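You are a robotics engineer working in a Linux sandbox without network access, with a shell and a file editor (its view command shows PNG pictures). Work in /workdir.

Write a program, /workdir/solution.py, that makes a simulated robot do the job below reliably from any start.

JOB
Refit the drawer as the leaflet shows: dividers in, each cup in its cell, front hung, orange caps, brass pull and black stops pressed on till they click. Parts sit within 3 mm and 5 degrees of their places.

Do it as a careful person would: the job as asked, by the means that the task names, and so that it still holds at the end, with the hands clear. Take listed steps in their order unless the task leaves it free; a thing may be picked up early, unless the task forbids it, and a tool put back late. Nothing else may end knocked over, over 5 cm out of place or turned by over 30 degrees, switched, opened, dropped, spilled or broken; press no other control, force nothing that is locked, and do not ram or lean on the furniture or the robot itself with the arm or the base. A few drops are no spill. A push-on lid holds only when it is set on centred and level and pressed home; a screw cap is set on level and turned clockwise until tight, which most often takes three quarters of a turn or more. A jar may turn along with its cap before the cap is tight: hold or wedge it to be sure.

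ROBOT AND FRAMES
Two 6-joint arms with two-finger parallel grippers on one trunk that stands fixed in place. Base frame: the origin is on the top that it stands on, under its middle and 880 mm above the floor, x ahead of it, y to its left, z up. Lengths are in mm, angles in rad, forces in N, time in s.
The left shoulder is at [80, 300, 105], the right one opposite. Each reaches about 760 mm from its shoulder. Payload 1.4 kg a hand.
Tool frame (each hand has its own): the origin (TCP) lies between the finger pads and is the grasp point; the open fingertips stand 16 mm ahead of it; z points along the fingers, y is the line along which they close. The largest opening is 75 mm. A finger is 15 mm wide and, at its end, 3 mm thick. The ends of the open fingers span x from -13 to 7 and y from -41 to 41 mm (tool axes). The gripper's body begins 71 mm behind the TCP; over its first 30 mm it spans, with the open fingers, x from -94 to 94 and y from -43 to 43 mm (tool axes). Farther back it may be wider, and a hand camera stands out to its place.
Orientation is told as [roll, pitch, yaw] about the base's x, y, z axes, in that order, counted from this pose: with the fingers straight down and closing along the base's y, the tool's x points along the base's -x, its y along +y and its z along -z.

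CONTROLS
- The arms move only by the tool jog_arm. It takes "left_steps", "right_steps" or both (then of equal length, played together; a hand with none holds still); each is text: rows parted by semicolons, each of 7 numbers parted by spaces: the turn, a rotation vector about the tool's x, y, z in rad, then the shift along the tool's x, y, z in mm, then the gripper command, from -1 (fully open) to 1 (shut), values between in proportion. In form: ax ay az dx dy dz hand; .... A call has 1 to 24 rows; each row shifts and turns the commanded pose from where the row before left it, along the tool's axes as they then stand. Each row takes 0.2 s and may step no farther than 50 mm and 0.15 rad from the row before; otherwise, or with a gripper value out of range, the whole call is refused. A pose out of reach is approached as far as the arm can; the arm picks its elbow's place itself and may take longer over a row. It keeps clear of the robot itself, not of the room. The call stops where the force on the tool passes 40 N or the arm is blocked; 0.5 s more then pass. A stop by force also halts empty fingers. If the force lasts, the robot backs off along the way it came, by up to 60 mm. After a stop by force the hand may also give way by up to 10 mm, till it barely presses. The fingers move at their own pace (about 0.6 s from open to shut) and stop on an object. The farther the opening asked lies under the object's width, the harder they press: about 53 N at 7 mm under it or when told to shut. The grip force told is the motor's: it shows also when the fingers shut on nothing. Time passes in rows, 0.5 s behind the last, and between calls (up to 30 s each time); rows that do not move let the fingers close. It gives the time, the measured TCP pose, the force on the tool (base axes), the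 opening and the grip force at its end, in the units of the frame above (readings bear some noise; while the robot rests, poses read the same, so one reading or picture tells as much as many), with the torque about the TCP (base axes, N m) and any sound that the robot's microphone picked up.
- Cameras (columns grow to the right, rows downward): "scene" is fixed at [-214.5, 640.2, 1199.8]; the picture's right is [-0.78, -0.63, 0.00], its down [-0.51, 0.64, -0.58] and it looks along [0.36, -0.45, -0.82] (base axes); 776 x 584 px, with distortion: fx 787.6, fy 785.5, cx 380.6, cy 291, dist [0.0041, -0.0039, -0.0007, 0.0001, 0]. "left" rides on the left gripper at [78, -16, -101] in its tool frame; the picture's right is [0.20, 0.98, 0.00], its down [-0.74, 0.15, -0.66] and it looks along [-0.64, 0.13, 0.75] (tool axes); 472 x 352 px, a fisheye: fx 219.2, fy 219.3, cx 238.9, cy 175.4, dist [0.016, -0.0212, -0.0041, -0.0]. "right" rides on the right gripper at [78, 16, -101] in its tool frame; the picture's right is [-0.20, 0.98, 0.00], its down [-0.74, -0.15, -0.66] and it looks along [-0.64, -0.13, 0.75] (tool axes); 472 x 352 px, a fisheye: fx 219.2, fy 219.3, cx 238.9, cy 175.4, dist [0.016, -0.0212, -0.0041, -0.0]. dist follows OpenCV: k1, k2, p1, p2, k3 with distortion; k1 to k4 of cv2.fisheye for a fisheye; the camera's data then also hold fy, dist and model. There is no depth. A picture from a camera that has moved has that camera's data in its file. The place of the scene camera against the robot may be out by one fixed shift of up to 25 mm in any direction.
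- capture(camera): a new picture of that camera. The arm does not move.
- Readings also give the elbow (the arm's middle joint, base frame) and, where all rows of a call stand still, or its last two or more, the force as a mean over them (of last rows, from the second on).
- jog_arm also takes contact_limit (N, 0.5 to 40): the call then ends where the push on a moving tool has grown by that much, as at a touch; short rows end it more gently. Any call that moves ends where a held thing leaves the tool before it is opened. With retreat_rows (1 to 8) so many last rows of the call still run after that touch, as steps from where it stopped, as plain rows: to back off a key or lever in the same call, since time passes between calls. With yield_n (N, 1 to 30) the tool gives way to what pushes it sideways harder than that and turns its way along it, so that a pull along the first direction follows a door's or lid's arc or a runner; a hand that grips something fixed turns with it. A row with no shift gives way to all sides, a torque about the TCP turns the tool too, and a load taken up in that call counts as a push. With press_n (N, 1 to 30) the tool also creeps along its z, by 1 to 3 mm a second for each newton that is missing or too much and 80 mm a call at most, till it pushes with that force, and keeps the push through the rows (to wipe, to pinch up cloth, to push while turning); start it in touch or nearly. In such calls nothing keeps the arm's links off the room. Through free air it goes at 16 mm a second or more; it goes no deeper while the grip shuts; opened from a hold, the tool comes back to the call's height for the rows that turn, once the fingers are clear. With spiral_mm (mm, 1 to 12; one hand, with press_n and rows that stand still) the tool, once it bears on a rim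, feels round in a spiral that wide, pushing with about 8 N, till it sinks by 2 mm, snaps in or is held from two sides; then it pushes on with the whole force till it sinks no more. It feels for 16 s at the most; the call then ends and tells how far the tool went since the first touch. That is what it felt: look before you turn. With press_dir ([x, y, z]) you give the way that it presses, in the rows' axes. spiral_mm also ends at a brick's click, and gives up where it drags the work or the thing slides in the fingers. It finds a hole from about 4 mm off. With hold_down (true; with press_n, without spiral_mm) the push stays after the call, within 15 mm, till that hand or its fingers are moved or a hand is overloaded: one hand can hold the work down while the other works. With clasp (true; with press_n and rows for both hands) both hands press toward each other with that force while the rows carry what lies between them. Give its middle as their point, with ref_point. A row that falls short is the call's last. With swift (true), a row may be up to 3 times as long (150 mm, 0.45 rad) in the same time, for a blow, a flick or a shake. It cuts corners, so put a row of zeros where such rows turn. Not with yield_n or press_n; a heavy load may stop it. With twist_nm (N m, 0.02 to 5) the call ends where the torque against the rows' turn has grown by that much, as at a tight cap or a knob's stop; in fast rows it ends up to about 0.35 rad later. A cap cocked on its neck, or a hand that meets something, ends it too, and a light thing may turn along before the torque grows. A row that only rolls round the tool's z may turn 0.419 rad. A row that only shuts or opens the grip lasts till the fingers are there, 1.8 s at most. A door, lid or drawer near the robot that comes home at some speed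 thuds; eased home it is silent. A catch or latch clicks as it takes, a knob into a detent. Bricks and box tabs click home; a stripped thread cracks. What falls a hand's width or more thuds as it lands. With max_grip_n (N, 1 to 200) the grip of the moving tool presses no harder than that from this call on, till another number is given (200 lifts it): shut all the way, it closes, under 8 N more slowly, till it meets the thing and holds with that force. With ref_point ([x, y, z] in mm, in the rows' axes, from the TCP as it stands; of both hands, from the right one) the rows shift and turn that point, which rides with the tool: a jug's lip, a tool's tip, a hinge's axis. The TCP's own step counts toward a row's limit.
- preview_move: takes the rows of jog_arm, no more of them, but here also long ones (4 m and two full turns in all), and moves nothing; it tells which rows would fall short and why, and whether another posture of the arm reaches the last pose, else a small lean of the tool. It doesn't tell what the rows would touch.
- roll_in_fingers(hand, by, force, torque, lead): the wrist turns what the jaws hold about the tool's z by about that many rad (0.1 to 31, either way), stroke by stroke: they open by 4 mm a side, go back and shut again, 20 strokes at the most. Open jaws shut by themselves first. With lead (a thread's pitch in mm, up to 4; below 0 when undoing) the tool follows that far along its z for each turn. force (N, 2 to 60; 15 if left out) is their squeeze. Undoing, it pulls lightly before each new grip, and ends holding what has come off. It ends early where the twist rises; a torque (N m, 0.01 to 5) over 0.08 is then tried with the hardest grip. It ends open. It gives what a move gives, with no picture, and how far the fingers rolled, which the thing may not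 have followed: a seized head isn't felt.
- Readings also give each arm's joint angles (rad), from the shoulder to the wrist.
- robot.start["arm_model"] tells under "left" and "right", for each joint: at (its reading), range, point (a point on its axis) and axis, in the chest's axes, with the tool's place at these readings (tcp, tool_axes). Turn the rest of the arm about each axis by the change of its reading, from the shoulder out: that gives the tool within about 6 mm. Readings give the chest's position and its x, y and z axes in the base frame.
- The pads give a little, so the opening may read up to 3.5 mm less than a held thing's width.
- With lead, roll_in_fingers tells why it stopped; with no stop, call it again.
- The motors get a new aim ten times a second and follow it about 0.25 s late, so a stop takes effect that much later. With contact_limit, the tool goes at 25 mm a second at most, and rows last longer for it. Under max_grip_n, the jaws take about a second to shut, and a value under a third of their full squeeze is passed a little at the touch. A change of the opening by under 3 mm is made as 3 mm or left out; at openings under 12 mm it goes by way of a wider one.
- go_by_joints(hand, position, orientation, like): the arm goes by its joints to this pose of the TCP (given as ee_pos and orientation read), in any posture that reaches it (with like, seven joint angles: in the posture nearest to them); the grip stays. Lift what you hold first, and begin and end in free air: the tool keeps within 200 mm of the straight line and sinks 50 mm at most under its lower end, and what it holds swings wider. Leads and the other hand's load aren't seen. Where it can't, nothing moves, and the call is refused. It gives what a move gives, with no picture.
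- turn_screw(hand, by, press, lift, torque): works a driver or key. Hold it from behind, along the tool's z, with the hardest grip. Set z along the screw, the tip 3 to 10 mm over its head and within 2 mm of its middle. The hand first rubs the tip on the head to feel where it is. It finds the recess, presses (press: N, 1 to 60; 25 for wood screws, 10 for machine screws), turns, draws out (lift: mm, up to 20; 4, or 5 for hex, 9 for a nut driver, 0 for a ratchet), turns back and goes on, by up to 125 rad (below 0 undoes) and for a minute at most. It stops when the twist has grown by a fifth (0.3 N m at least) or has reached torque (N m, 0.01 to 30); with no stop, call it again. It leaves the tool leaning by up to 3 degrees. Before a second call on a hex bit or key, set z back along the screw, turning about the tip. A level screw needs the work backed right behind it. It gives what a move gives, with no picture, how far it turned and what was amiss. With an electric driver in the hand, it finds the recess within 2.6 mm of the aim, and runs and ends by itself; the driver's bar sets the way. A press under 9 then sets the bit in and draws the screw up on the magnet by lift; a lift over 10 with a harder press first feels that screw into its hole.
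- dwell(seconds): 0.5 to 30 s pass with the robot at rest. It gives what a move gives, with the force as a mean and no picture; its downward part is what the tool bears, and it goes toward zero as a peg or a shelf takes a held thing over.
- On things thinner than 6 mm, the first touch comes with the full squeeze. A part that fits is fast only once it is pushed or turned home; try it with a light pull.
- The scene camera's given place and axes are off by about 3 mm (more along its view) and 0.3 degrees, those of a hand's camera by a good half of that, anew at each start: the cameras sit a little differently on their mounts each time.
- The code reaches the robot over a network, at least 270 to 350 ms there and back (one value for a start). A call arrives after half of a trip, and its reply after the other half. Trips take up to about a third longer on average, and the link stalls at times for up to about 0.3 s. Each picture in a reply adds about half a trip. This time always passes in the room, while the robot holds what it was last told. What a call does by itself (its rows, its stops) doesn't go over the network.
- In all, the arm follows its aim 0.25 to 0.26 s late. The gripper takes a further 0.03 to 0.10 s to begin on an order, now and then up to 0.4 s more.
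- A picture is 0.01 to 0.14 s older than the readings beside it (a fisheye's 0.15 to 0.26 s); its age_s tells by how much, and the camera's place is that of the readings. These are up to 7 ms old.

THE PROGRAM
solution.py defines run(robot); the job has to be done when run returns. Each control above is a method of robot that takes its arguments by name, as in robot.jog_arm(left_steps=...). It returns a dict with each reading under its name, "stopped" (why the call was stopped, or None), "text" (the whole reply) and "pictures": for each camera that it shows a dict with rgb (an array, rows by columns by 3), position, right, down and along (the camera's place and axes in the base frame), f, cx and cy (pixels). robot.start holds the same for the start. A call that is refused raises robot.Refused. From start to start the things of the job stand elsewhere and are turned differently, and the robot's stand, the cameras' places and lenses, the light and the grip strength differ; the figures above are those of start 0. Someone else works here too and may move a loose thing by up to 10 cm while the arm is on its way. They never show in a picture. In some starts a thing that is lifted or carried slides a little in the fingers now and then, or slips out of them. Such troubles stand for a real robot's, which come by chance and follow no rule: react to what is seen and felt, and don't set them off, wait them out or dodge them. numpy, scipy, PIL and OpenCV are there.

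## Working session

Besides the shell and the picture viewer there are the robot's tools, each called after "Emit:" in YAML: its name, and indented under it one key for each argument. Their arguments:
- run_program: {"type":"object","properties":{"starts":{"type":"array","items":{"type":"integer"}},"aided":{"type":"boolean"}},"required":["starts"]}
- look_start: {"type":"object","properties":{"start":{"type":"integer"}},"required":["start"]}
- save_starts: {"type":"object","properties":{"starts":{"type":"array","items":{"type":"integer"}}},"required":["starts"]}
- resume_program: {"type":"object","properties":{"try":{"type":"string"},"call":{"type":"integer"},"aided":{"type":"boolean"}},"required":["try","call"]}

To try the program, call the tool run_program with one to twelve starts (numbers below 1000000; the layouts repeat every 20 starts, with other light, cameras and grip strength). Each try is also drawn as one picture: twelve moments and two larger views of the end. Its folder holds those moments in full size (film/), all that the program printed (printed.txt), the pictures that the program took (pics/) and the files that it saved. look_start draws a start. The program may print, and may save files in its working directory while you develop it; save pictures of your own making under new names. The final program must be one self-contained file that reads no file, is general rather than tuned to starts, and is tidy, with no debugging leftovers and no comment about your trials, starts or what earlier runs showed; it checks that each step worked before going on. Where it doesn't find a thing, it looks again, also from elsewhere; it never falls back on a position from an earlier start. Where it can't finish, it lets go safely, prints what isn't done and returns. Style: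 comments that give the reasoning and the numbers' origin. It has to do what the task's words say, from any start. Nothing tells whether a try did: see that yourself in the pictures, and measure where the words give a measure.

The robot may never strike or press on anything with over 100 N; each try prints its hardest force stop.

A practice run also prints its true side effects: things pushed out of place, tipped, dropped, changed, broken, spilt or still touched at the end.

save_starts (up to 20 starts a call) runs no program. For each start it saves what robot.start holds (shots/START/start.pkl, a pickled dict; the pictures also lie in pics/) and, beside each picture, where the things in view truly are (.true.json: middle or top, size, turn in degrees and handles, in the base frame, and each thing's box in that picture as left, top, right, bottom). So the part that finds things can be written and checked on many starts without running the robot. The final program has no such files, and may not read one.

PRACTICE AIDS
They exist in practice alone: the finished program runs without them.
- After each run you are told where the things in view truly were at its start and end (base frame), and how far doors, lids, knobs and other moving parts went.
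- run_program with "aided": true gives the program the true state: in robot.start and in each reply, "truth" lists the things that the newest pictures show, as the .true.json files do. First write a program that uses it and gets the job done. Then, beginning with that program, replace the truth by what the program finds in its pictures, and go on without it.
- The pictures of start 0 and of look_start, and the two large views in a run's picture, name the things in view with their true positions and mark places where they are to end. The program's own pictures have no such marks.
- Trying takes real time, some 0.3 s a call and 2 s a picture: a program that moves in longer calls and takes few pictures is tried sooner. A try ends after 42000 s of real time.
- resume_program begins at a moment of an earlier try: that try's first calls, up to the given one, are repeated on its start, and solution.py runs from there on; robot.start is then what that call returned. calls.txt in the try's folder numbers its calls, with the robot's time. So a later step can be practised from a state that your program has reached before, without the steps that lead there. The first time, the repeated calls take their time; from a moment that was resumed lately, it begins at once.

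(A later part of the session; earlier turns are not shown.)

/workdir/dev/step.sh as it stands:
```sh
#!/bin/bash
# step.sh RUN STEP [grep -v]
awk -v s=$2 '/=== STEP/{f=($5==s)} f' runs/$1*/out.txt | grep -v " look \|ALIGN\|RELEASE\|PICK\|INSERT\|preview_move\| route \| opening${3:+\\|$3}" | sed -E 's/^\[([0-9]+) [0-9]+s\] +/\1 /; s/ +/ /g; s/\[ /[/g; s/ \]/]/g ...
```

```bash
cd /workdir; ls runs | grep 034; grep -n "SETBACK\|REFUSED\|STEP" runs/034_start115/out.txt | tail -30 | cut -c1-200; N=$(grep -n "would meet" runs/034_start115/out.txt | head -1 | cut -d: -f1); sed -n "$((N-45)),$((N+12))p" runs/034_start115/out.txt | cut -c1-220
```

```text
034_start108
034_start109
034_start110
034_start111
034_start113
034_start114
034_start115
034_start116
034_start117
034_start118
034_start119
034_start120
1:[0 0s] === STEP 0 real 0
43:[50 89s] === STEP 1 real 886
80:[89 195s] === STEP 2 real 1199
119:[132 282s] === STEP 3 real 1516
160:[175 362s] === STEP 4 real 1783
199:[216 439s] === STEP 5 real 2051
246:[263 524s] === STEP 6 real 2333
287:[306 599s] === STEP 7 real 2599
326:[346 685s] === STEP 8 real 2828
364:[385 764s] === STEP 9 real 3091
410:[431 842s] === STEP 10 real 3284
446:[468 910s] === STEP 11 real 3438
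500:[528 1047s] === STEP 12 real 3788
578:[613 1150s] === STEP 13 real 4000
677:[723 1314s] === STEP 14 real 4365
816:[874 1420s] SETBACK the right arm stopped: no reach
818:[876 1424s] SETBACK the right arm stopped: no reach
820:[877 1425s] SETBACK the right arm stopped: no reach
822:[878 1426s] SETBACK the right arm stopped: no reach
824:[879 1428s] SETBACK the right arm stopped: no reach
826:[880 1429s] SETBACK the right arm stopped: no reach
828:[881 1430s] SETBACK the right arm stopped: no reach
830:[882 1432s] SETBACK the right arm stopped: no reach
832:[883 1433s] SETBACK the right arm stopped: no reach
834:[884 1434s] SETBACK the right arm stopped: no reach
836:[885 1435s] SETBACK the right arm stopped: no reach
838:[886 1436s] SETBACK the right arm stopped: no reach
841:    states[i] = pickle.dumps(save_state(job)); say('=== STEP', i, 'real %.0f' % (time.time() - t0)); job.persist(*step)
[487 964s]  measure front 1 fit 0.39 moved [ 0.52  0.42  0.18  1.84 -6.23 -1.54] at [ 343.4 -377.8   36.7] [ 0.4 -0.4 -9.1]
[487 964s]  search front 1 fit 0.47 moved [ 0.07  0.33 -0.08 -0.93 -0.66 -0.32] at [ 343.5 -377.4   36.6] [ 0.4 -0.4 -9.1]
[488 969s]  follow r push 0 err [ -2   3 -22  21  -2   0] xyz [ 1.  -0.5  4.9  2.5 -0.1 -1.4] z 15.9 Fz 7
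[488 969s]  RELEASE
[490 971s]   opening r 27 -> 26.7
[492 974s]  look r [0.5] 1 innov [ 0.52  0.02  0.17  0.18 -1.33 -2.42]
[492 974s]  search front 1 fit 0.51 moved [ 0.16 -0.62  0.35  0.61 -1.24  0.51] at [ 342.4 -379.3   16.4] [ 0.  -0.1 -8.6]
[493 974s] route r to [ 294.8 -299.3  157.1] [ 0.3 -5.8 -0.3] ok
[495 981s] grip right front pick [ 342.3 -379.3   94.4] [-0.1 -0.  81.4] w 18 place [176.   0. 107.] [ 0. -0. 90.] final
[495 981s] PICK front
[496 982s]  opening r 38 -> 37.7
[497 982s]  route r to [ 342.3 -379.3  143.4] [-0.1 -0.  81.4] ok
[500 990s]  look r [0.44] 1 innov [ 0.77  0.1   0.29 -0.83 -2.23  3.11]
[500 990s]  search front 1 fit 0.62 moved [ 0.43  0.18 -0.09  5.84  0.31  1.29] at [ 342.8 -379.1   16.3] [ 0.4  0.  -8.6]
[503 998s]  opening r 0 -> 17.7
[504 1000s] INSERT
[505 1000s]  route r to [154.   -1.4 133.9] [-0.   0.3 90. ] ok
[508 1015s]  look r [0.59] 1 innov [-0.08  0.04 -0.11 -0.45 -0.76 -2.33]
[508 1015s]  measure front 1 fit 0.55 moved [ 0.47  2.82 -2.77  6.97  0.63  2.48] at [153.1   1.2  54.7] [ 0.2 -0.2 -0. ]
[509 1017s]  opening l 0 -> 0.0
[510 1017s]  route l to [330.6 154.7 129.5] [  0.   -1.5 -79.6] ok
[513 1025s]  look l [0.41] 1 innov [ 1.43  0.12 -1.55 -1.75  1.71 -0.5 ]
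[513 1025s]  ALIGN
[515 1028s]   look l [0.43] 1 innov [ 0.51  0.12 -0.14 -2.14  0.02 -1.89]
[516 1028s]   look r [0.57] 1 innov [ 0.58 -0.18 -0.55 -2.01  0.32  2.26]
[516 1028s]   measure front 2 fit 0.44 moved [ -0.12  -3.4    2.83 -20.73   1.09  -1.19] at [171.   -4.4  46.9] [-1.6  0.1  0.1]
[518 1033s]   look l [0.43] 1 innov [ 0.41 -0.13 -0.05 -1.78 -0.28 -1.59]
[519 1033s]   look r [0.57] 1 innov [ 0.68 -0.48  0.07 -1.83  1.53  2.05]
[519 1033s]   measure front 2 fit 0.43 moved [-0.14 -0.44  0.07 -2.3  -0.26  1.2 ] at [171.7  -1.4  46.8] [-0.5  0.  -0.1]
[520 1039s]   follow r push 0 err [ 4 -1  2  5 -3  0] xyz [-2.3 -0.8  0.2 -3.6  4.2  4.3] z 35.4 Fz -2
[521 1039s]   look l [0.42] 1 innov [ 0.37 -0.4   0.01 -1.59 -1.18 -1.93]
[522 1039s]   look r [0.56] 1 innov [ 0.29 -0.56  0.17 -0.73  0.66  0.74]
[522 1039s]   measure front 2 fit 0.45 moved [-0.01 -0.01 -0.18  1.08  0.23 -1.03] at [175.6  -1.8  35.2] [-0.2  0.3  0.2]
[523 1042s]   follow r push 1.5 err [ 4 -2 -2  3  2 -1] xyz [-1.  -0.   0.9 -0.9 -2.3  5.4] z 29.9 Fz 0
[523 1042s]  SINK True offset [-0.86 -0.08  0.95] [1.09 0.76 1.13 0.81]
[523 1042s]  RELEASE
[525 1044s]   opening r 27 -> 26.7
[527 1047s]  look r [0.56] 1 innov [ 0.12 -0.34  0.62 -2.71 -0.85 -2.  ]
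[528 1047s]  look l [0.42] 1 innov [ 0.5  -0.54 -0.01 -1.65 -0.84 -1.82]
[528 1047s]  search front 2 fit 0.46 moved [  0.65  -0.49  -1.2   -6.4  -14.47  -6.12] at [175.8  -0.6  28.7] [-0.4 -1.  -0. ]
[528 1047s] CHECK yes
[528 1047s] === STEP 12 real 3788
[529 1047s] route l to [289.3 297.5 157.2] [-0.6 -6.2 -0.2] ok
[531 1053s] route r to [ 294.6 -299.7  157.5] [ 0.2 -5.8 -0.1] ok
[533 1059s]  opening r 36 -> 35.6
[535 1059s]    <preview_move> None right hand would fall short: row 10 (row 10: the arm would meet the robot's body; short by 30.0 mm and 0.0 rad; no clear posture reaches the last pose from here; it does with the tool t
[536 1059s]    <preview_move> None right hand would fall short: row 10 (row 10: the arm would meet the robot's body; short by 25.0 mm and 0.0 rad; no clear posture reaches the last pose from here; it does with the tool t
[537 1059s]    <preview_move> None right hand would fall short: row 10 (row 10: the arm would meet the robot's body; short by 16.0 mm and 0.0 rad; no clear posture reaches the last pose from here; it does with the tool t
[539 1059s]    <preview_move> None right hand would fall short: row 9, 10 (row 9: the arm would meet the robot's body; short by 15.0 mm and 0.052 rad; no clear posture reaches the last pose from here; it does with the to
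[540 1059s]    <preview_move> None right hand would fall short: row 9, 10 (row 9: the arm would meet the robot's body; short by 13.0 mm and 0.052 rad; no clear posture reaches the last pose from here; it does with the to
[541 1059s]    <preview_move> None right hand would fall short: row 9, 10 (row 9: the arm would meet the robot's body; short by 10.0 mm and 0.035 rad; no clear posture reaches the last pose from here; it does with the to
[542 1059s]    <preview_move> None right hand would fall short: row 9, 10 (row 9: the arm would meet the robot's body; short by 6.0 mm and 0.017 rad; no clear posture reaches the last pose from here; it does with the too
[543 1059s]    <preview_move> None right hand would fall short: row 10 (row 10: the arm would meet the robot's body; short by 35.0 mm and 0.0 rad; no clear posture reaches the last pose from here; it does with the tool t
[544 1059s]    <preview_move> None right hand would fall short: row 7, 8, 9, 10 (row 7: the arm would meet the robot's body; short by 9.0 mm and 0.052 rad; no clear posture reaches the last pose from here; it does with t
[545 1059s]    <preview_move> None right hand would fall short: row 7, 8, 9, 10 (row 7: the arm would meet the robot's body; short by 8.0 mm and 0.052 rad; no clear posture reaches the last pose from here; it does with t
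[546 1059s]    <preview_move> None right hand would fall short: row 7, 8, 9, 10 (row 7: the arm would meet the robot's body; short by 7.0 mm and 0.035 rad; no clear posture reaches the last pose from here; it does with t
[547 1059s]    <preview_move> None right hand would fall short: row 7, 8, 9, 10 (row 7: the arm would meet the robot's body; short by 6.0 mm and 0.035 rad; no clear posture reaches the last pose from here; it does with t
[548 1059s]    <preview_move> None right hand would fall short: row 7, 8, 9, 10 (row 7: the arm would meet the robot's body; short by 5.0 mm and 0.035 rad; no clear posture reaches the last pose from here; it does with t
```

```bash
cd /workdir; sed -n "770,822p" runs/034_start115/out.txt | cut -c1-330
```

```text
[826 1319s]    <preview_move> None right hand would fall short: row 10 (row 10: the arm would meet the robot's body; short by 29.0 mm and 0.0 rad; no clear posture reaches the last pose from here; it does with the tool turned by [-0.017, 0.262, 0.0] rad about the base axes)
[827 1319s]    <preview_move> None right hand would fall short: row 10 (row 10: the arm would meet the robot's body; short by 19.0 mm and 0.0 rad; no clear posture reaches the last pose from here; it does with the tool turned by [-0.017, 0.262, 0.0] rad about the base axes)
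[829 1319s]    <preview_move> None right hand would fall short: row 9, 10 (row 9: the arm would meet the robot's body; short by 13.0 mm and 0.122 rad; no clear posture reaches the last pose from here; it does with the tool turned by [-0.017, 0.524, -0.087] rad about the base axes)
[830 1319s]    <preview_move> None right hand would fall short: row 9, 10 (row 9: the arm would meet the robot's body; short by 7.0 mm and 0.07 rad; no clear posture reaches the last pose from here; it does with the tool turned by [0.0, 0.262, -0.035] rad about the base axes)
[831 1319s]    <preview_move> None right hand would fall short: row 10 (row 10: the arm would meet the robot's body; short by 36.0 mm and 0.017 rad; no clear posture reaches the last pose from here; it does with the tool turned by [0.0, 0.262, -0.035] rad about the base axes)
[832 1319s]    <preview_move> None right hand would fall short: row 10 (row 10: the arm would meet the robot's body; short by 28.0 mm and 0.0 rad; no clear posture reaches the last pose from here; it does with the tool turned by [0.0, 0.262, -0.035] rad about the base axes)
[833 1319s]    <preview_move> None right hand would fall short: row 10 (row 10: the arm would meet the robot's body; short by 17.0 mm and 0.0 rad; no clear posture reaches the last pose from here; it does with the tool turned by [0.0, 0.262, -0.035] rad about the base axes)
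[834 1319s]    <preview_move> None right hand would fall short: row 9, 10 (row 9: the arm would meet the robot's body; short by 17.0 mm and 0.157 rad; no clear posture reaches the last pose from here; it does with the tool turned by [-0.017, 0.524, -0.087] rad about the base axes)
[835 1319s]    <preview_move> None right hand would fall short: row 9, 10 (row 9: the arm would meet the robot's body; short by 13.0 mm and 0.122 rad; no clear posture reaches the last pose from here; it does with the tool turned by [-0.017, 0.524, -0.087] rad about the base axes)
[836 1319s]    <preview_move> None right hand would fall short: row 9, 10 (row 9: the arm would meet the robot's body; short by 7.0 mm and 0.07 rad; no clear posture reaches the last pose from here; it does with the tool turned by [0.0, 0.262, -0.035] rad about the base axes)
[837 1319s]    <preview_move> None right hand would fall short: row 10 (row 10: the arm would meet the robot's body; short by 36.0 mm and 0.017 rad; no clear posture reaches the last pose from here; it does with the tool turned by [0.0, 0.262, -0.035] rad about the base axes)
[838 1319s]    <preview_move> None right hand would fall short: row 10 (row 10: the arm would meet the robot's body; short by 28.0 mm and 0.0 rad; no clear posture reaches the last pose from here; it does with the tool turned by [0.0, 0.262, -0.035] rad about the base axes)
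[839 1319s]    <preview_move> None right hand would fall short: row 9, 10 (row 9: the arm would meet the robot's body; short by 7.0 mm and 0.07 rad; no clear posture reaches the last pose from here; it does with the tool turned by [0.0, 0.262, -0.035] rad about the base axes)
[840 1319s]    <preview_move> None right hand would fall short: row 10 (row 10: the arm would meet the robot's body; short by 36.0 mm and 0.017 rad; no clear posture reaches the last pose from here; it does with the tool turned by [0.0, 0.262, -0.035] rad about the base axes)
[841 1319s]    <preview_move> None right hand would fall short: row 10 (row 10: the arm would meet the robot's body; short by 28.0 mm and 0.0 rad; no clear posture reaches the last pose from here; it does with the tool turned by [0.0, 0.262, -0.035] rad about the base axes)
[842 1319s]    <preview_move> None right hand would fall short: row 10 (row 10: the arm would meet the robot's body; short by 17.0 mm and 0.0 rad; no clear posture reaches the last pose from here; it does with the tool turned by [0.0, 0.262, -0.035] rad about the base axes)
[844 1319s] grip right brass pull pick [ 187.1 -292.9   38.4] [-0.  -8.6 90.8] w 40.4 place [169.2  -1.3 120.9] [ 0.  -8.6 90. ] final
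[844 1319s] PICK brass pull
[845 1366s]  opening r 60.4 -> 60.5
[846 1366s]  route r to [ 187.1 -292.9   73.1] [-0.  -8.6 90.8] ok
[849 1374s]  look r [0.4] 1 innov [ 0.57  0.1  -0.23  0.67 -0.79 -0.63]
[849 1374s]  search brass pull 1 fit 0.54 moved [  0.43   0.75  -0.59  -3.54  -3.96 -22.02] at [ 183.5 -290.9   20.9] [-0.2 -0.3 -0.5]
[852 1382s]  opening r 0 -> 39.8
[853 1384s] INSERT
[854 1384s]  route r to [169.2  -1.5 153.1] [-0.  -8.7 90. ] ok
[856 1388s]  look r [0.58] 1 innov [-0.16 -0.85  0.   -4.87  0.52 -0.19]
[856 1388s]  measure brass pull 1 fit 0.57 moved [ 0.03  0.5  -0.08 18.67  0.59 -5.28] at [164.4   0.4 135.4] [ 0.6  0.3 -0.4]
[857 1390s]  opening l 0 -> 0.0
[858 1390s]  route l to [347.3  10.1 120.8] [   0.   -34.5 -117. ] ok
[861 1399s]  look l [0.43] 1 innov [-0.45 -1.01 -0.64 -2.53  3.89 -2.61]
[861 1399s]  ALIGN
[863 1402s]   look l [0.43] 1 innov [ 0.12 -0.42  0.13 -0.68 -1.09 -0.82]
[864 1402s]   look r [0.58] 1 innov [ 1.21  0.1  -0.8   0.9   1.41  2.76]
[864 1402s]   measure brass pull 2 fit 0.57 moved [ 0.11 -0.    0.04  7.69 -2.49 -4.01] at [166.6   0.6 116.2] [ 0.2 -0.  -0.2]
[866 1406s]   look l [0.42] 1 innov [ 0.23 -0.58  0.2  -0.65 -1.06 -1.13]
[867 1406s]   look r [0.58] 1 innov [ 0.4  -0.37  0.02 -0.92  0.03 -0.16]
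[867 1406s]   measure brass pull 2 fit 0.54 moved [ 0.04 -0.32  0.46 -4.67 -4.43 -2.11] at [169.2  -0.3 121. ] [ 0.1 -0.1  0.2]
[868 1412s]   follow r push 0 err [ 0 -2  4 -3  0 -2] xyz [ 0.  -0.3 -0.5  0.3 -0.3  2.3] z 105.5 Fz 1
[869 1412s]   look l [0.43] 1 innov [ 0.27 -0.49  0.1  -0.95 -0.81 -0.87]
[870 1412s]   look r [0.59] 1 innov [-0.04 -0.4   0.3   0.25 -0.27 -0.42]
[870 1412s]   measure brass pull 2 fit 0.56 moved [ 0.15  0.31 -0.43  2.46 -4.23 -2.05] at [169.4  -0.4 105.3] [ 0.2 -0.3 -0. ]
[871 1415s]   follow r push 8 err [  1  -3  10 -12   2   1] xyz [ 0.1  0.5 -1.5  4.3 -3.4  0.1] z 104.5 Fz 4
[871 1415s]  SINK True offset [0.12 0.57 0.55] [0.32 0.63 0.46 0.77]
[871 1415s]  RELEASE
[873 1418s]   opening r 49.4 -> 49.9
[874 1420s]      <jog_arm> None right hand out of reach, approached as far as the arm can: row 6 (row 6: the arm would meet the other arm; short by 3.0 mm and 0.0 rad)
[874 1420s] SETBACK the right arm stopped: no reach
[876 1424s]    <jog_arm> None right hand out of reach, approached as far as the arm can: row 3 (row 3: the arm would meet the other arm; short by 4.0 mm and 0.0 rad)
[876 1424s] SETBACK the right arm stopped: no reach
[877 1425s]    <jog_arm> None right hand out of reach, approached as far as the arm can: row 1 (row 1: the arm would meet the other arm; short by 3.0 mm and 0.017 rad)
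[877 1425s] SETBACK the right arm stopped: no reach
[878 1426s]    <jog_arm> None right hand out of reach, approached as far as the arm can: row 2 (row 2: the arm would meet the other arm; short by 4.0 mm and 0.0 rad)
[878 1426s] SETBACK the right arm stopped: no reach
```

```bash
cd /workdir; cp -r src src_bak10; W=170 bash dev/step.sh 034_start118 10 follow | head -120
```

```text
446 === STEP 10 real 3361
451 grip right white cup pick [403.1 -326.2 72.7] [0. -17.2 -0.3] w 52 place [225.5 0. 86.6] [0. -17.2 0.] final
456 search white cup 1 fit 0.4 moved [-0.4 0.3 -0.0] at [405.6 -325.9 16.1] [0. -0.1 -0.1]
463 m white cup 1 fit 0.4 moved [-0.1 0.9 6.9] at [228. 1.5 120.4] [0.3 1. -0.2]
471 m white cup 2 fit 0.4 moved [-0.0 0.2 -0.2] at [228.4 2.9 91.9] [0.2 0.1 -0.1]
474 m white cup 2 fit 0.4 moved [0.1 -0.1 -0.0] at [228. 0.5 93.2] [0.1 0. -0.]
477 m white cup 2 fit 0.3 moved [1.1 0.2 -0.4] at [229.9 -0.9 76.7] [0.1 -2.1 0.1]
477 search white cup 2 fit 0.4 moved [1.7 0.1 -0.6] at [231.6 -0.7 76.1] [0.2 -1.1 0.1]
477 search white cup 2 fit 0.4 moved [-12.1 0.7 14.6] at [219.5 0.1 90.7] [0.3 25.4 0.4]
477 STIR
482 m white cup 2 fit 0.3 moved [-3.8 -0.0 3.5] at [228.3 -2.1 81.1] [-0.4 -1.6 -0.6]
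482 search white cup 2 fit 0.4 moved [-3.0 -0.2 -0.0] at [225.2 -2.4 81.1] [-0.5 -1.5 -0.4]
482 search white cup 2 fit 0.4 moved [2.6 -0.7 -14.8] at [227.9 -3.1 66.2] [-0.4 -2.7 -0.2]
485 STIR
487 SINK False offset [-0.1 0.5 21.4] [20.9 21.0 21.7 21.8]
492 m white cup 2 fit 0.3 moved [-0.5 -0.0 -2.3] at [230.1 0.5 90.2] [-0. 0.6 0.1]
492 search white cup 2 fit 0.4 moved [-6.7 -0.6 0.0] at [223.3 -0.2 90.3] [-0.1 0.6 0.1]
492 search white cup 2 fit 0.4 moved [6.7 -0.3 -12.0] at [230.1 -0.5 78.3] [-0.5 1.5 0.]
495 m white cup 2 fit 0.4 moved [-0.9 -0.0 -0.0] at [224.9 1.2 91.2] [0.1 0.7 0.1]
498 m white cup 2 fit 0.4 moved [-0.1 -0.0 0.0] at [227.6 0. 92.3] [0.1 0.1 -0.]
501 m white cup 2 fit 0.4 moved [0.6 0.0 0.2] at [230. 0.1 77.5] [-0.1 0.2 0.1]
505 STIR
507 SINK False offset [-0.7 1.8 8.5] [8.1 8.6 8.4 8.9]
512 m white cup 2 fit 0.4 moved [-0.4 0.0 -0.0] at [226.4 0.2 89.9] [-0.5 0.1 0.3]
515 m white cup 2 fit 0.4 moved [1.1 0.0 -0.0] at [227.8 -0.6 78.2] [0. 0.1 0.1]
519 STIR
521 SINK False offset [2.0 2.1 8.1] [7.5 7.6 8.5 8.7]
526 m white cup 2 fit 0.4 moved [-1.2 -0.0 0.0] at [226.5 -1.4 93.] [-0.1 0.3 0.1]
529 m white cup 2 fit 0.4 moved [-0.1 0.1 0.0] at [228.2 -0.9 91.9] [0.2 -0. 0.]
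532 m white cup 2 fit 0.4 moved [0.9 0.1 0.0] at [230.2 -2.4 77.3] [-0. -0.2 -0.]
534 STIR
536 SINK False offset [1.2 -1.4 34.1] [33.7 33.3 34.8 34.5]
541 m white cup 2 fit 0.4 moved [-2.8 -0.3 0.6] at [227. -0. 91.8] [-0.1 2.2 0.1]
544 m white cup 2 fit 0.4 moved [0.3 0.0 -0.4] at [229.1 -0.5 91.4] [0.2 0.6 -0.]
547 m white cup 2 fit 0.3 moved [0.4 0.1 0.3] at [231.1 -1.2 78.1] [-0.3 -0.2 -0.2]
547 search white cup 2 fit 0.4 moved [-1.9 -0.2 -1.2] at [229.2 -1.5 76.8] [-0.2 2.3 -0.2]
551 STIR
553 SINK False offset [-0.8 1.0 6.9] [6.8 6.7 7.0 7.0]
558 m white cup 2 fit 0.4 moved [-1.5 -0.0 2.2] at [226.6 1.8 93.5] [-0.1 -0.8 -0.1]
561 m white cup 2 fit 0.4 moved [1.8 -0. -1.5] at [230.7 2.2 91.4] [-0.1 0.8 -0.]
564 m white cup 2 fit 0.4 moved [-2.0 -0.1 1.5] at [227. 1.5 93.6] [-0.1 -0.8 0.1]
567 m white cup 2 fit 0.4 moved [-0.3 -0.0 0.2] at [230.4 1.8 93.8] [-0. -0.5 -0.2]
570 m white cup 2 fit 0.4 moved [0.5 0.1 -0.7] at [230. 0.8 77.6] [-0.1 -1.2 0.1]
570 search white cup 2 fit 0.5 moved [-3.7 -0.2 0.0] at [226.2 0.5 77.6] [-0.1 -1.1 0.1]
572 STIR
574 SINK False offset [1.2 1.3 35.2] [34.8 34.6 35.9 35.7]
576 SETBACK the white cup does not go in
579 grip right white cup pick [233. 1.2 137.4] [1.7 -47.8 -2.6] w 52 place [83.1 -83.4 42.3] [2.1 -46.8 122.5] RELAY
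579 SET_DOWN
584 m white cup 1 fit 0.6 moved [-2.2 2.8 0.9] at [82.7 -85.4 21.1] [1.1 1.2 124.9]
589 search white cup 1 fit 0.5 moved [2.5 1.3 0.1] at [86.4 -81.4 0.1] [0.3 -0.2 124.5]
593 grip right white cup pick [89.9 -86. 55.4] [0.4 -34.6 124.3] w 52 place [222.9 0. 85.3] [0. -34.4 0.] final
599 search white cup 1 fit 0.3 moved [-0.2 0.2 0.1] at [86.2 -81.1 0.3] [0.1 -0.3 124.4]
602 headroom 74 -> 194
607 m white cup 1 fit 0.4 moved [-1.0 0.0 -0.3] at [224.8 -0.1 113.6] [0.7 2.2 -0.]
615 m white cup 2 fit 0.4 moved [0.6 0.4 -0.5] at [226.8 0.2 90.5] [0.3 0.8 0.5]
615 search white cup 2 fit 0.4 moved [0.0 0.0 -0.0] at [226.8 0.2 90.5] [0.3 0.8 0.5]
615 search white cup 2 fit 0.4 moved [-0.0 -0.1 0.0] at [226.8 0. 90.5] [-0.1 0.8 0.4]
618 m white cup 2 fit 0.4 moved [0.0 -0.1 0.2] at [228. 0.9 96.7] [0.5 -0.3 -0.2]
618 search white cup 2 fit 0.4 moved [-0.0 0. 0.0] at [227.9 0.9 96.8] [0.5 -0.3 -0.2]
618 search white cup 2 fit 0.4 moved [-0.0 0.0 0.0] at [227.9 0.9 96.8] [0.5 -0.3 0.]
621 m white cup 2 fit 0.4 moved [-0.0 0.0 -0.1] at [227.9 0.5 92.6] [0.1 -0.1 -0.1]
621 search white cup 2 fit 0.4 moved [-0. 0. -0.0] at [227.9 0.5 92.6] [0.1 -0. -0.1]
621 search white cup 2 fit 0.4 moved [0.0 0. -0.0] at [227.9 0.5 92.6] [0.1 -0.1 -0.1]
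624 m white cup 2 fit 0.3 moved [1.2 0.0 -0.0] at [230.5 -0.2 79.4] [0.3 -0.7 -0.2]
624 search white cup 2 fit 0.3 moved [1.2 0.0 -0.0] at [231.7 -0.2 79.4] [0.4 -1.2 -0.2]
624 search white cup 2 fit 0.4 moved [-13.3 -0.4 -10.7] at [217.1 -0.7 68.6] [0. 21. -0.3]
630 STIR
632 SINK False offset [3.3 0.2 12.] [11.5 11.6 12.3 12.4]
637 m white cup 2 fit 0.1 moved [0.1 -0.4 -0.5] at [227.3 0.8 90.8] [0.2 0.6 0.1]
637 search white cup 2 fit 0.3 moved [12.3 -1.7 11.2] at [239.6 -1. 102.] [0.1 -3.5 -0.2]
637 search white cup 2 fit 0.3 moved [-10.0 -0.1 -0.6] at [229.6 -1.2 101.3] [0.2 -3.6 -0.2]
640 m white cup 2 fit 0.3 moved [0.5 3.1 0.0] at [229.5 4.2 92.4] [0.5 -0.1 0.1]
640 search white cup 2 fit 0.3 moved [-7.5 -0.4 -0.0] at [222. 3.8 92.3] [0.5 -0.1 0.1]
640 search white cup 2 fit 0.3 moved [0.1 0.1 -0.0] at [229.7 4.4 92.3] [0.6 -0.1 0.2]
643 m white cup 2 fit 0.3 moved [-0.1 0.2 -0.1] at [228.2 1.6 91.4] [0.1 -0.1 0.2]
643 search white cup 2 fit 0.3 moved [-0.0 0.0 -0.] at [228.2 1.7 91.4] [0.2 -0.1 0.3]
643 search white cup 2 fit 0.4 moved [-8.9 -0.6 10.5] at [219.3 1. 101.9] [0.1 -16.2 0.7]
646 m white cup 2 fit 0.4 moved [-0.2 0.0 -0.3] at [228.4 0.1 91.9] [-0. 0.4 -0.1]
649 m white cup 2 fit 0.3 moved [0.7 0.0 -0.1] at [231.4 0. 77.4] [0. -0.6 -0.1]
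649 search white cup 2 fit 0.3 moved [0.7 0.1 -0.2] at [232.2 0.2 77.2] [0. -0.6 -0.1]
649 search white cup 2 fit 0.4 moved [-9.9 0.2 -7.8] at [221.5 0.3 69.6] [0.7 15.1 0.4]
653 STIR
655 SINK False offset [0.2 1.6 17.7] [17.4 17.3 18.2 18.1]
660 m white cup 2 fit 0.3 moved [0.9 -0.3 -0.5] at [228. 1.6 91.6] [0.3 0.1 0.]
660 search white cup 2 fit 0.3 moved [5.0 0.2 0.] at [233.1 1.9 91.6] [0.3 0.2 -0.]
660 search white cup 2 fit 0.4 moved [5.8 0.5 11.3] at [233.9 2.2 103.] [0.1 -17.1 0.7]
663 m white cup 2 fit 0.4 moved [0.3 0.1 -0.5] at [230. 0.7 90.9] [0. 0.2 -0.1]
663 search white cup 2 fit 0.4 moved [0. -0.0 -0.0] at [230. 0.6 90.9] [-0. 0.2 -0.1]
663 search white cup 2 fit 0.4 moved [0.1 -0.0 -0.0] at [230.1 0.6 90.9] [-0.2 0.3 -0.4]
666 m white cup 2 fit 0.4 moved [0.1 0.0 -0.2] at [228.4 0.3 90.6] [0. 0.1 -0.2]
666 search white cup 2 fit 0.4 moved [-0.0 -0.0 0.0] at [228.3 0.3 90.7] [-0. 0.1 -0.2]
666 search white cup 2 fit 0.4 moved [0.0 0.0 0.] at [228.4 0.4 90.6] [-0.1 0.1 -0.2]
669 m white cup 2 fit 0.3 moved [0.7 -0.0 -0.1] at [229. 1.4 75.5] [0.1 -0. 0.]
669 search white cup 2 fit 0.3 moved [1.1 0.0 -0.2] at [230.2 1.4 75.2] [0.1 -0.3 0.1]
669 search white cup 2 fit 0.4 moved [-11.8 -0.7 -7.8] at [218.4 0.6 67.4] [-0.1 16.5 -0.9]
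673 STIR
676 STIR
678 SINK False offset [1.9 -0.7 14.3] [13.8 13.9 14.6 14.7]
683 m white cup 2 fit 0.3 moved [5.4 -0.0 -3.3] at [232.4 -1.2 88.4] [-0.2 1.5 0.1]
683 search white cup 2 fit 0.3 moved [1.0 0.1 -0.0] at [233.4 -1.1 88.4] [-0.2 1.6 0.1]
683 search white cup 2 fit 0.4 moved [5.6 0.7 16.7] at [238.1 -0.4 105.2] [-0.4 -22.5 0.9]
687 m white cup 2 fit 0.4 moved [0.2 0.3 -0.6] at [228.6 -1.4 90.5] [0.3 0.5 -0.1]
687 search white cup 2 fit 0.4 moved [0.0 0.0 -0.1] at [228.7 -1.4 90.4] [0.4 0.6 -0.1]
687 search white cup 2 fit 0.4 moved [0.0 0.0 -0.1] at [228.7 -1.4 90.4] [0.4 0.6 -0.1]
690 m white cup 2 fit 0.3 moved [1.2 0.2 -0.0] at [230.6 -2.2 78.7] [-0.1 -1. 0.]
690 search white cup 2 fit 0.3 moved [0.8 0.0 -0.1] at [231.4 -2.1 78.6] [-0.1 -1.2 0.]
690 search white cup 2 fit 0.4 moved [-19.8 0.7 -9.7] at [210.7 -1.5 69.] [-0.4 22.9 -0.4]
695 STIR
697 SINK False offset [1. 0.8 10.8] [10.2 10.5 11.1 11.4]
702 m white cup 2 fit 0.2 moved [1.7 0.2 -0.5] at [230.5 0.6 90.3] [0.4 0.2 -0.1]
702 search white cup 2 fit 0.3 moved [5.4 -0.2 -0.0] at [236. 0.3 90.3] [0.3 0.3 -0.1]
702 search white cup 2 fit 0.4 moved [6.4 -1.0 17.4] at [242.4 -0.7 107.7] [-0.2 -24.4 0.3]
706 m white cup 2 fit 0.4 moved [0.0 0.0 -0.5] at [231.1 -1.1 88.9] [0. 0.4 0.2]
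706 search white cup 2 fit 0.4 moved [0.0 -0. -0.0] at [231.1 -1.1 88.8] [0.1 0.5 0.2]
706 search white cup 2 fit 0.4 moved [0.0 -0.0 -0.0] at [231.1 -1.2 88.8] [0.1 0.5 0.2]
709 m white cup 2 fit 0.4 moved [0.0 -0.1 -0.1] at [230.1 -0.3 91.8] [0.2 0.1 0.1]
712 m white cup 2 fit 0.4 moved [0.3 0.1 -0.1] at [231.5 -0.3 79.] [0.3 -0.5 -0.2]
712 search white cup 2 fit 0.4 moved [0.0 -0.0 -0.0] at [231.6 -0.4 78.9] [0.3 -0.5 -0.6]
712 search white cup 2 fit 0.4 moved [-18.7 1.2 -10.2] at [212.8 0.9 68.8] [0.4 23.5 -0.8]
```

```bash
cd /workdir; cat dev/tr.py; cat dev/show.py; python3 dev/tr.py 034_start118 white 460 580 | cut -c1-200
```

```text
# tr.py RUN word from to: truth of a thing over time
import sys,pickle,glob
d=pickle.load(open(glob.glob('runs/%s*'%sys.argv[1])[0]+'/log.pkl','rb')); last=None
for e in d['log']:
    if 'r' in e and e['r'].get('truth') and int(sys.argv[3])<=e['n']<=int(sys.argv[4]):
        for t in e['r']['truth']:
            if sys.argv[2] in t['name']:
                s={k:v for k,v in t.items() if k not in('box','name')}
                if s!=last: print(e['n'],s)
                last=s
# python3 dev/show.py RUN n1 n2 ... : the looks with the model after the measure that used them
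exec(open('/workdir/dev/ld.py').read())
r=Run(sys.argv[1]); ims=[]; ns=[int(a) for a in sys.argv[2:] if a[0]!='-']
for n in ns:
    ms=[e for e in r.log if e['k']=='measure' and n in e['views']]
    r.world((ms[-1] if ms else r.looks[n])['world']); v=r.view(n)
    if '-c' in sys.argv:
        p=r.job.parts[ms[-1]['part']]; P=carry(p.pose,p.size[None]*(0,0,.5))[0]+(297,0,0); h=max(22,min(p.size.max()*.85,120))
        ims+=[crop(r,n,P,h,300),crop(r,n,P,h,300,[p])]
    else: ims.append(r.overlay(v,([r.job.parts[ms[-1]['part']]] if ms else [])+(r.job.fixed[:1] if '-d' in sys.argv else []),sc=1.35))
sheet(ims,4 if '-c' in sys.argv else 2,labels=np.repeat(ns,2) if '-c' in sys.argv else ns) if False else sheet(ims,4 if '-c' in sys.argv else 2,labels=list(np.repeat(ns,2)) if '-c' in sys.argv else ns)
460 {'centre': [406.0, -325.0, 122.0], 'size': [52.0, 60.0, 52.0], 'yaw': -90.0, 'tilt': 1, 'foot_top_z': [95.0, 149.0]}
461 {'centre': [406.0, -325.0, 122.0], 'size': [52.0, 60.0, 52.0], 'yaw': -90.0, 'tilt': 1, 'foot_top_z': [96.0, 149.0]}
462 {'centre': [230.0, 1.0, 146.0], 'size': [52.0, 60.0, 52.0], 'yaw': -90.0, 'tilt': 1, 'foot_top_z': [119.0, 172.0]}
464 {'centre': [229.0, 1.0, 145.0], 'size': [52.0, 60.0, 52.0], 'yaw': -90.0, 'tilt': 1, 'foot_top_z': [119.0, 172.0]}
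465 {'centre': [229.0, 0.0, 145.0], 'size': [52.0, 60.0, 52.0], 'yaw': -90.0, 'tilt': 1, 'foot_top_z': [119.0, 172.0]}
467 {'centre': [229.0, 0.0, 145.0], 'size': [52.0, 60.0, 52.0], 'yaw': -90.0, 'tilt': 1, 'foot_top_z': [119.0, 171.0]}
468 {'centre': [229.0, 0.0, 145.0], 'size': [52.0, 60.0, 52.0], 'yaw': -90.0, 'tilt': 1, 'foot_top_z': [118.0, 171.0]}
469 {'centre': [230.0, 2.0, 117.0], 'size': [52.0, 60.0, 52.0], 'yaw': -90.0, 'tilt': 2, 'foot_top_z': [90.0, 144.0]}
472 {'centre': [229.0, 0.0, 119.0], 'size': [52.0, 60.0, 52.0], 'yaw': -90.0, 'tilt': 2, 'foot_top_z': [92.0, 146.0]}
474 {'centre': [229.0, 0.0, 119.0], 'size': [52.0, 60.0, 52.0], 'yaw': -90.0, 'tilt': 2, 'foot_top_z': [92.0, 145.0]}
475 {'centre': [230.0, -2.0, 103.0], 'size': [52.0, 60.0, 52.0], 'yaw': -89.0, 'tilt': 2, 'foot_top_z': [76.0, 130.0]}
478 {'centre': [231.0, -4.0, 95.0], 'size': [52.0, 60.0, 52.0], 'yaw': -90.0, 'tilt': 8, 'foot_top_z': [64.0, 126.0]}
479 {'centre': [228.0, -2.0, 94.0], 'size': [52.0, 60.0, 52.0], 'yaw': -91.0, 'tilt': 6, 'foot_top_z': [64.0, 123.0]}
480 {'centre': [226.0, -4.0, 93.0], 'size': [52.0, 60.0, 52.0], 'yaw': -91.0, 'tilt': 3, 'foot_top_z': [65.0, 121.0]}
483 {'centre': [229.0, -2.0, 81.0], 'size': [52.0, 60.0, 52.0], 'yaw': -89.0, 'tilt': 3, 'foot_top_z': [53.0, 109.0]}
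484 {'centre': [228.0, -2.0, 66.0], 'size': [52.0, 60.0, 52.0], 'yaw': -90.0, 'tilt': 3, 'foot_top_z': [39.0, 94.0]}
485 {'centre': [229.0, -2.0, 64.0], 'size': [52.0, 60.0, 52.0], 'yaw': -90.0, 'tilt': 2, 'foot_top_z': [37.0, 91.0]}
486 {'centre': [227.0, 0.0, 65.0], 'size': [52.0, 60.0, 52.0], 'yaw': -91.0, 'tilt': 1, 'foot_top_z': [38.0, 92.0]}
487 {'centre': [227.0, -1.0, 65.0], 'size': [52.0, 60.0, 52.0], 'yaw': -90.0, 'tilt': 2, 'foot_top_z': [37.0, 92.0]}
488 {'centre': [227.0, -1.0, 65.0], 'size': [52.0, 60.0, 52.0], 'yaw': -90.0, 'tilt': 2, 'foot_top_z': [38.0, 92.0]}
489 {'centre': [227.0, -2.0, 107.0], 'size': [52.0, 60.0, 52.0], 'yaw': -90.0, 'tilt': 2, 'foot_top_z': [79.0, 134.0]}
490 {'centre': [230.0, -1.0, 105.0], 'size': [52.0, 60.0, 52.0], 'yaw': -90.0, 'tilt': 2, 'foot_top_z': [78.0, 132.0]}
493 {'centre': [226.0, 0.0, 118.0], 'size': [52.0, 60.0, 52.0], 'yaw': -90.0, 'tilt': 1, 'foot_top_z': [91.0, 144.0]}
496 {'centre': [229.0, -1.0, 119.0], 'size': [52.0, 60.0, 52.0], 'yaw': -90.0, 'tilt': 1, 'foot_top_z': [92.0, 145.0]}
499 {'centre': [230.0, -1.0, 104.0], 'size': [52.0, 60.0, 52.0], 'yaw': -90.0, 'tilt': 1, 'foot_top_z': [78.0, 131.0]}
501 {'centre': [230.0, -1.0, 104.0], 'size': [52.0, 60.0, 52.0], 'yaw': -90.0, 'tilt': 1, 'foot_top_z': [78.0, 130.0]}
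502 {'centre': [229.0, -2.0, 89.0], 'size': [52.0, 60.0, 52.0], 'yaw': -91.0, 'tilt': 0, 'foot_top_z': [62.0, 115.0]}
503 {'centre': [229.0, -2.0, 72.0], 'size': [52.0, 60.0, 52.0], 'yaw': -91.0, 'tilt': 1, 'foot_top_z': [46.0, 99.0]}
504 {'centre': [230.0, -1.0, 64.0], 'size': [52.0, 60.0, 52.0], 'yaw': -90.0, 'tilt': 2, 'foot_top_z': [37.0, 92.0]}
505 {'centre': [230.0, 0.0, 64.0], 'size': [52.0, 60.0, 52.0], 'yaw': -90.0, 'tilt': 2, 'foot_top_z': [37.0, 92.0]}
506 {'centre': [228.0, 1.0, 65.0], 'size': [52.0, 60.0, 52.0], 'yaw': -91.0, 'tilt': 1, 'foot_top_z': [38.0, 92.0]}
507 {'centre': [228.0, 1.0, 65.0], 'size': [52.0, 60.0, 52.0], 'yaw': -90.0, 'tilt': 1, 'foot_top_z': [38.0, 91.0]}
509 {'centre': [227.0, -2.0, 121.0], 'size': [52.0, 60.0, 52.0], 'yaw': -90.0, 'tilt': 1, 'foot_top_z': [95.0, 148.0]}
510 {'centre': [227.0, -1.0, 116.0], 'size': [52.0, 60.0, 52.0], 'yaw': -90.0, 'tilt': 1, 'foot_top_z': [90.0, 143.0]}
513 {'centre': [227.0, -2.0, 105.0], 'size': [52.0, 60.0, 52.0], 'yaw': -90.0, 'tilt': 1, 'foot_top_z': [79.0, 131.0]}
515 {'centre': [227.0, -2.0, 105.0], 'size': [52.0, 60.0, 52.0], 'yaw': -90.0, 'tilt': 1, 'foot_top_z': [78.0, 131.0]}
516 {'centre': [227.0, -2.0, 90.0], 'size': [52.0, 60.0, 52.0], 'yaw': -91.0, 'tilt': 1, 'foot_top_z': [63.0, 116.0]}
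517 {'centre': [227.0, -1.0, 76.0], 'size': [52.0, 60.0, 52.0], 'yaw': -90.0, 'tilt': 1, 'foot_top_z': [50.0, 102.0]}
518 {'centre': [228.0, -1.0, 65.0], 'size': [52.0, 60.0, 52.0], 'yaw': -91.0, 'tilt': 1, 'foot_top_z': [38.0, 91.0]}
519 {'centre': [228.0, -1.0, 65.0], 'size': [52.0, 60.0, 52.0], 'yaw': -90.0, 'tilt': 1, 'foot_top_z': [38.0, 91.0]}
520 {'centre': [229.0, 1.0, 65.0], 'size': [52.0, 60.0, 52.0], 'yaw': -91.0, 'tilt': 2, 'foot_top_z': [38.0, 92.0]}
521 {'centre': [228.0, 1.0, 65.0], 'size': [52.0, 60.0, 52.0], 'yaw': -90.0, 'tilt': 1, 'foot_top_z': [38.0, 91.0]}
523 {'centre': [228.0, -1.0, 120.0], 'size': [52.0, 60.0, 52.0], 'yaw': -90.0, 'tilt': 1, 'foot_top_z': [93.0, 147.0]}
524 {'centre': [227.0, -2.0, 120.0], 'size': [52.0, 60.0, 52.0], 'yaw': -90.0, 'tilt': 1, 'foot_top_z': [93.0, 146.0]}
525 {'centre': [227.0, -3.0, 120.0], 'size': [52.0, 60.0, 52.0], 'yaw': -90.0, 'tilt': 1, 'foot_top_z': [93.0, 146.0]}
526 {'centre': [227.0, -3.0, 119.0], 'size': [52.0, 60.0, 52.0], 'yaw': -90.0, 'tilt': 1, 'foot_top_z': [93.0, 146.0]}
527 {'centre': [229.0, -2.0, 118.0], 'size': [52.0, 60.0, 52.0], 'yaw': -90.0, 'tilt': 0, 'foot_top_z': [92.0, 145.0]}
530 {'centre': [230.0, -4.0, 104.0], 'size': [52.0, 60.0, 52.0], 'yaw': -91.0, 'tilt': 1, 'foot_top_z': [77.0, 130.0]}
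533 {'centre': [229.0, -3.0, 92.0], 'size': [52.0, 60.0, 52.0], 'yaw': -91.0, 'tilt': 0, 'foot_top_z': [66.0, 118.0]}
534 {'centre': [232.0, -2.0, 92.0], 'size': [52.0, 60.0, 52.0], 'yaw': -90.0, 'tilt': 1, 'foot_top_z': [65.0, 118.0]}
535 {'centre': [227.0, -2.0, 92.0], 'size': [52.0, 60.0, 52.0], 'yaw': -91.0, 'tilt': 2, 'foot_top_z': [65.0, 119.0]}
536 {'centre': [228.0, -4.0, 92.0], 'size': [52.0, 60.0, 52.0], 'yaw': -90.0, 'tilt': 1, 'foot_top_z': [65.0, 119.0]}
538 {'centre': [229.0, -4.0, 122.0], 'size': [52.0, 60.0, 52.0], 'yaw': -90.0, 'tilt': 1, 'foot_top_z': [95.0, 149.0]}
539 {'centre': [229.0, -1.0, 118.0], 'size': [52.0, 60.0, 52.0], 'yaw': -90.0, 'tilt': 2, 'foot_top_z': [91.0, 146.0]}
541 {'centre': [229.0, -1.0, 118.0], 'size': [52.0, 60.0, 52.0], 'yaw': -90.0, 'tilt': 2, 'foot_top_z': [91.0, 145.0]}
542 {'centre': [230.0, -2.0, 118.0], 'size': [52.0, 60.0, 52.0], 'yaw': -91.0, 'tilt': 0, 'foot_top_z': [92.0, 144.0]}
545 {'centre': [231.0, -2.0, 105.0], 'size': [52.0, 60.0, 52.0], 'yaw': -91.0, 'tilt': 1, 'foot_top_z': [78.0, 131.0]}
547 {'centre': [231.0, -2.0, 104.0], 'size': [52.0, 60.0, 52.0], 'yaw': -91.0, 'tilt': 1, 'foot_top_z': [78.0, 131.0]}
548 {'centre': [231.0, -2.0, 91.0], 'size': [52.0, 60.0, 52.0], 'yaw': -91.0, 'tilt': 2, 'foot_top_z': [64.0, 119.0]}
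549 {'centre': [231.0, -2.0, 78.0], 'size': [52.0, 60.0, 52.0], 'yaw': -91.0, 'tilt': 3, 'foot_top_z': [50.0, 106.0]}
550 {'centre': [231.0, -2.0, 65.0], 'size': [52.0, 60.0, 52.0], 'yaw': -91.0, 'tilt': 3, 'foot_top_z': [37.0, 93.0]}
551 {'centre': [231.0, -1.0, 65.0], 'size': [52.0, 60.0, 52.0], 'yaw': -91.0, 'tilt': 3, 'foot_top_z': [37.0, 93.0]}
552 {'centre': [229.0, 0.0, 65.0], 'size': [52.0, 60.0, 52.0], 'yaw': -92.0, 'tilt': 3, 'foot_top_z': [37.0, 93.0]}
553 {'centre': [228.0, 0.0, 65.0], 'size': [52.0, 60.0, 52.0], 'yaw': -90.0, 'tilt': 2, 'foot_top_z': [37.0, 92.0]}
554 {'centre': [229.0, 0.0, 65.0], 'size': [52.0, 60.0, 52.0], 'yaw': -90.0, 'tilt': 2, 'foot_top_z': [37.0, 92.0]}
555 {'centre': [228.0, -2.0, 121.0], 'size': [52.0, 60.0, 52.0], 'yaw': -90.0, 'tilt': 2, 'foot_top_z': [93.0, 148.0]}
556 {'centre': [229.0, 1.0, 119.0], 'size': [52.0, 60.0, 52.0], 'yaw': -91.0, 'tilt': 2, 'foot_top_z': [92.0, 147.0]}
558 {'centre': [229.0, 1.0, 119.0], 'size': [52.0, 60.0, 52.0], 'yaw': -91.0, 'tilt': 2, 'foot_top_z': [92.0, 146.0]}
559 {'centre': [231.0, 1.0, 119.0], 'size': [52.0, 60.0, 52.0], 'yaw': -91.0, 'tilt': 1, 'foot_top_z': [92.0, 145.0]}
562 {'centre': [229.0, 0.0, 119.0], 'size': [52.0, 60.0, 52.0], 'yaw': -90.0, 'tilt': 2, 'foot_top_z': [92.0, 146.0]}
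563 {'centre': [229.0, 0.0, 119.0], 'size': [52.0, 60.0, 52.0], 'yaw': -91.0, 'tilt': 2, 'foot_top_z': [92.0, 146.0]}
565 {'centre': [233.0, 0.0, 119.0], 'size': [52.0, 60.0, 52.0], 'yaw': -91.0, 'tilt': 2, 'foot_top_z': [92.0, 146.0]}
568 {'centre': [232.0, 0.0, 104.0], 'size': [52.0, 60.0, 52.0], 'yaw': -91.0, 'tilt': 1, 'foot_top_z': [77.0, 131.0]}
570 {'centre': [232.0, 0.0, 104.0], 'size': [52.0, 60.0, 52.0], 'yaw': -91.0, 'tilt': 1, 'foot_top_z': [77.0, 130.0]}
571 {'centre': [237.0, 0.0, 92.0], 'size': [52.0, 60.0, 52.0], 'yaw': -91.0, 'tilt': 1, 'foot_top_z': [65.0, 118.0]}
572 {'centre': [242.0, 1.0, 91.0], 'size': [52.0, 60.0, 52.0], 'yaw': -91.0, 'tilt': 3, 'foot_top_z': [64.0, 119.0]}
573 {'centre': [237.0, 2.0, 91.0], 'size': [52.0, 60.0, 52.0], 'yaw': -92.0, 'tilt': 1, 'foot_top_z': [65.0, 118.0]}
574 {'centre': [236.0, 1.0, 91.0], 'size': [52.0, 60.0, 52.0], 'yaw': -91.0, 'tilt': 1, 'foot_top_z': [65.0, 118.0]}
576 {'centre': [235.0, 0.0, 120.0], 'size': [52.0, 60.0, 52.0], 'yaw': -91.0, 'tilt': 1, 'foot_top_z': [94.0, 147.0]}
578 {'centre': [236.0, 0.0, 121.0], 'size': [52.0, 60.0, 52.0], 'yaw': -91.0, 'tilt': 1, 'foot_top_z': [94.0, 148.0]}
579 {'centre': [236.0, 1.0, 122.0], 'size': [52.0, 60.0, 52.0], 'yaw': -91.0, 'tilt': 1, 'foot_top_z': [96.0, 149.0]}
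```

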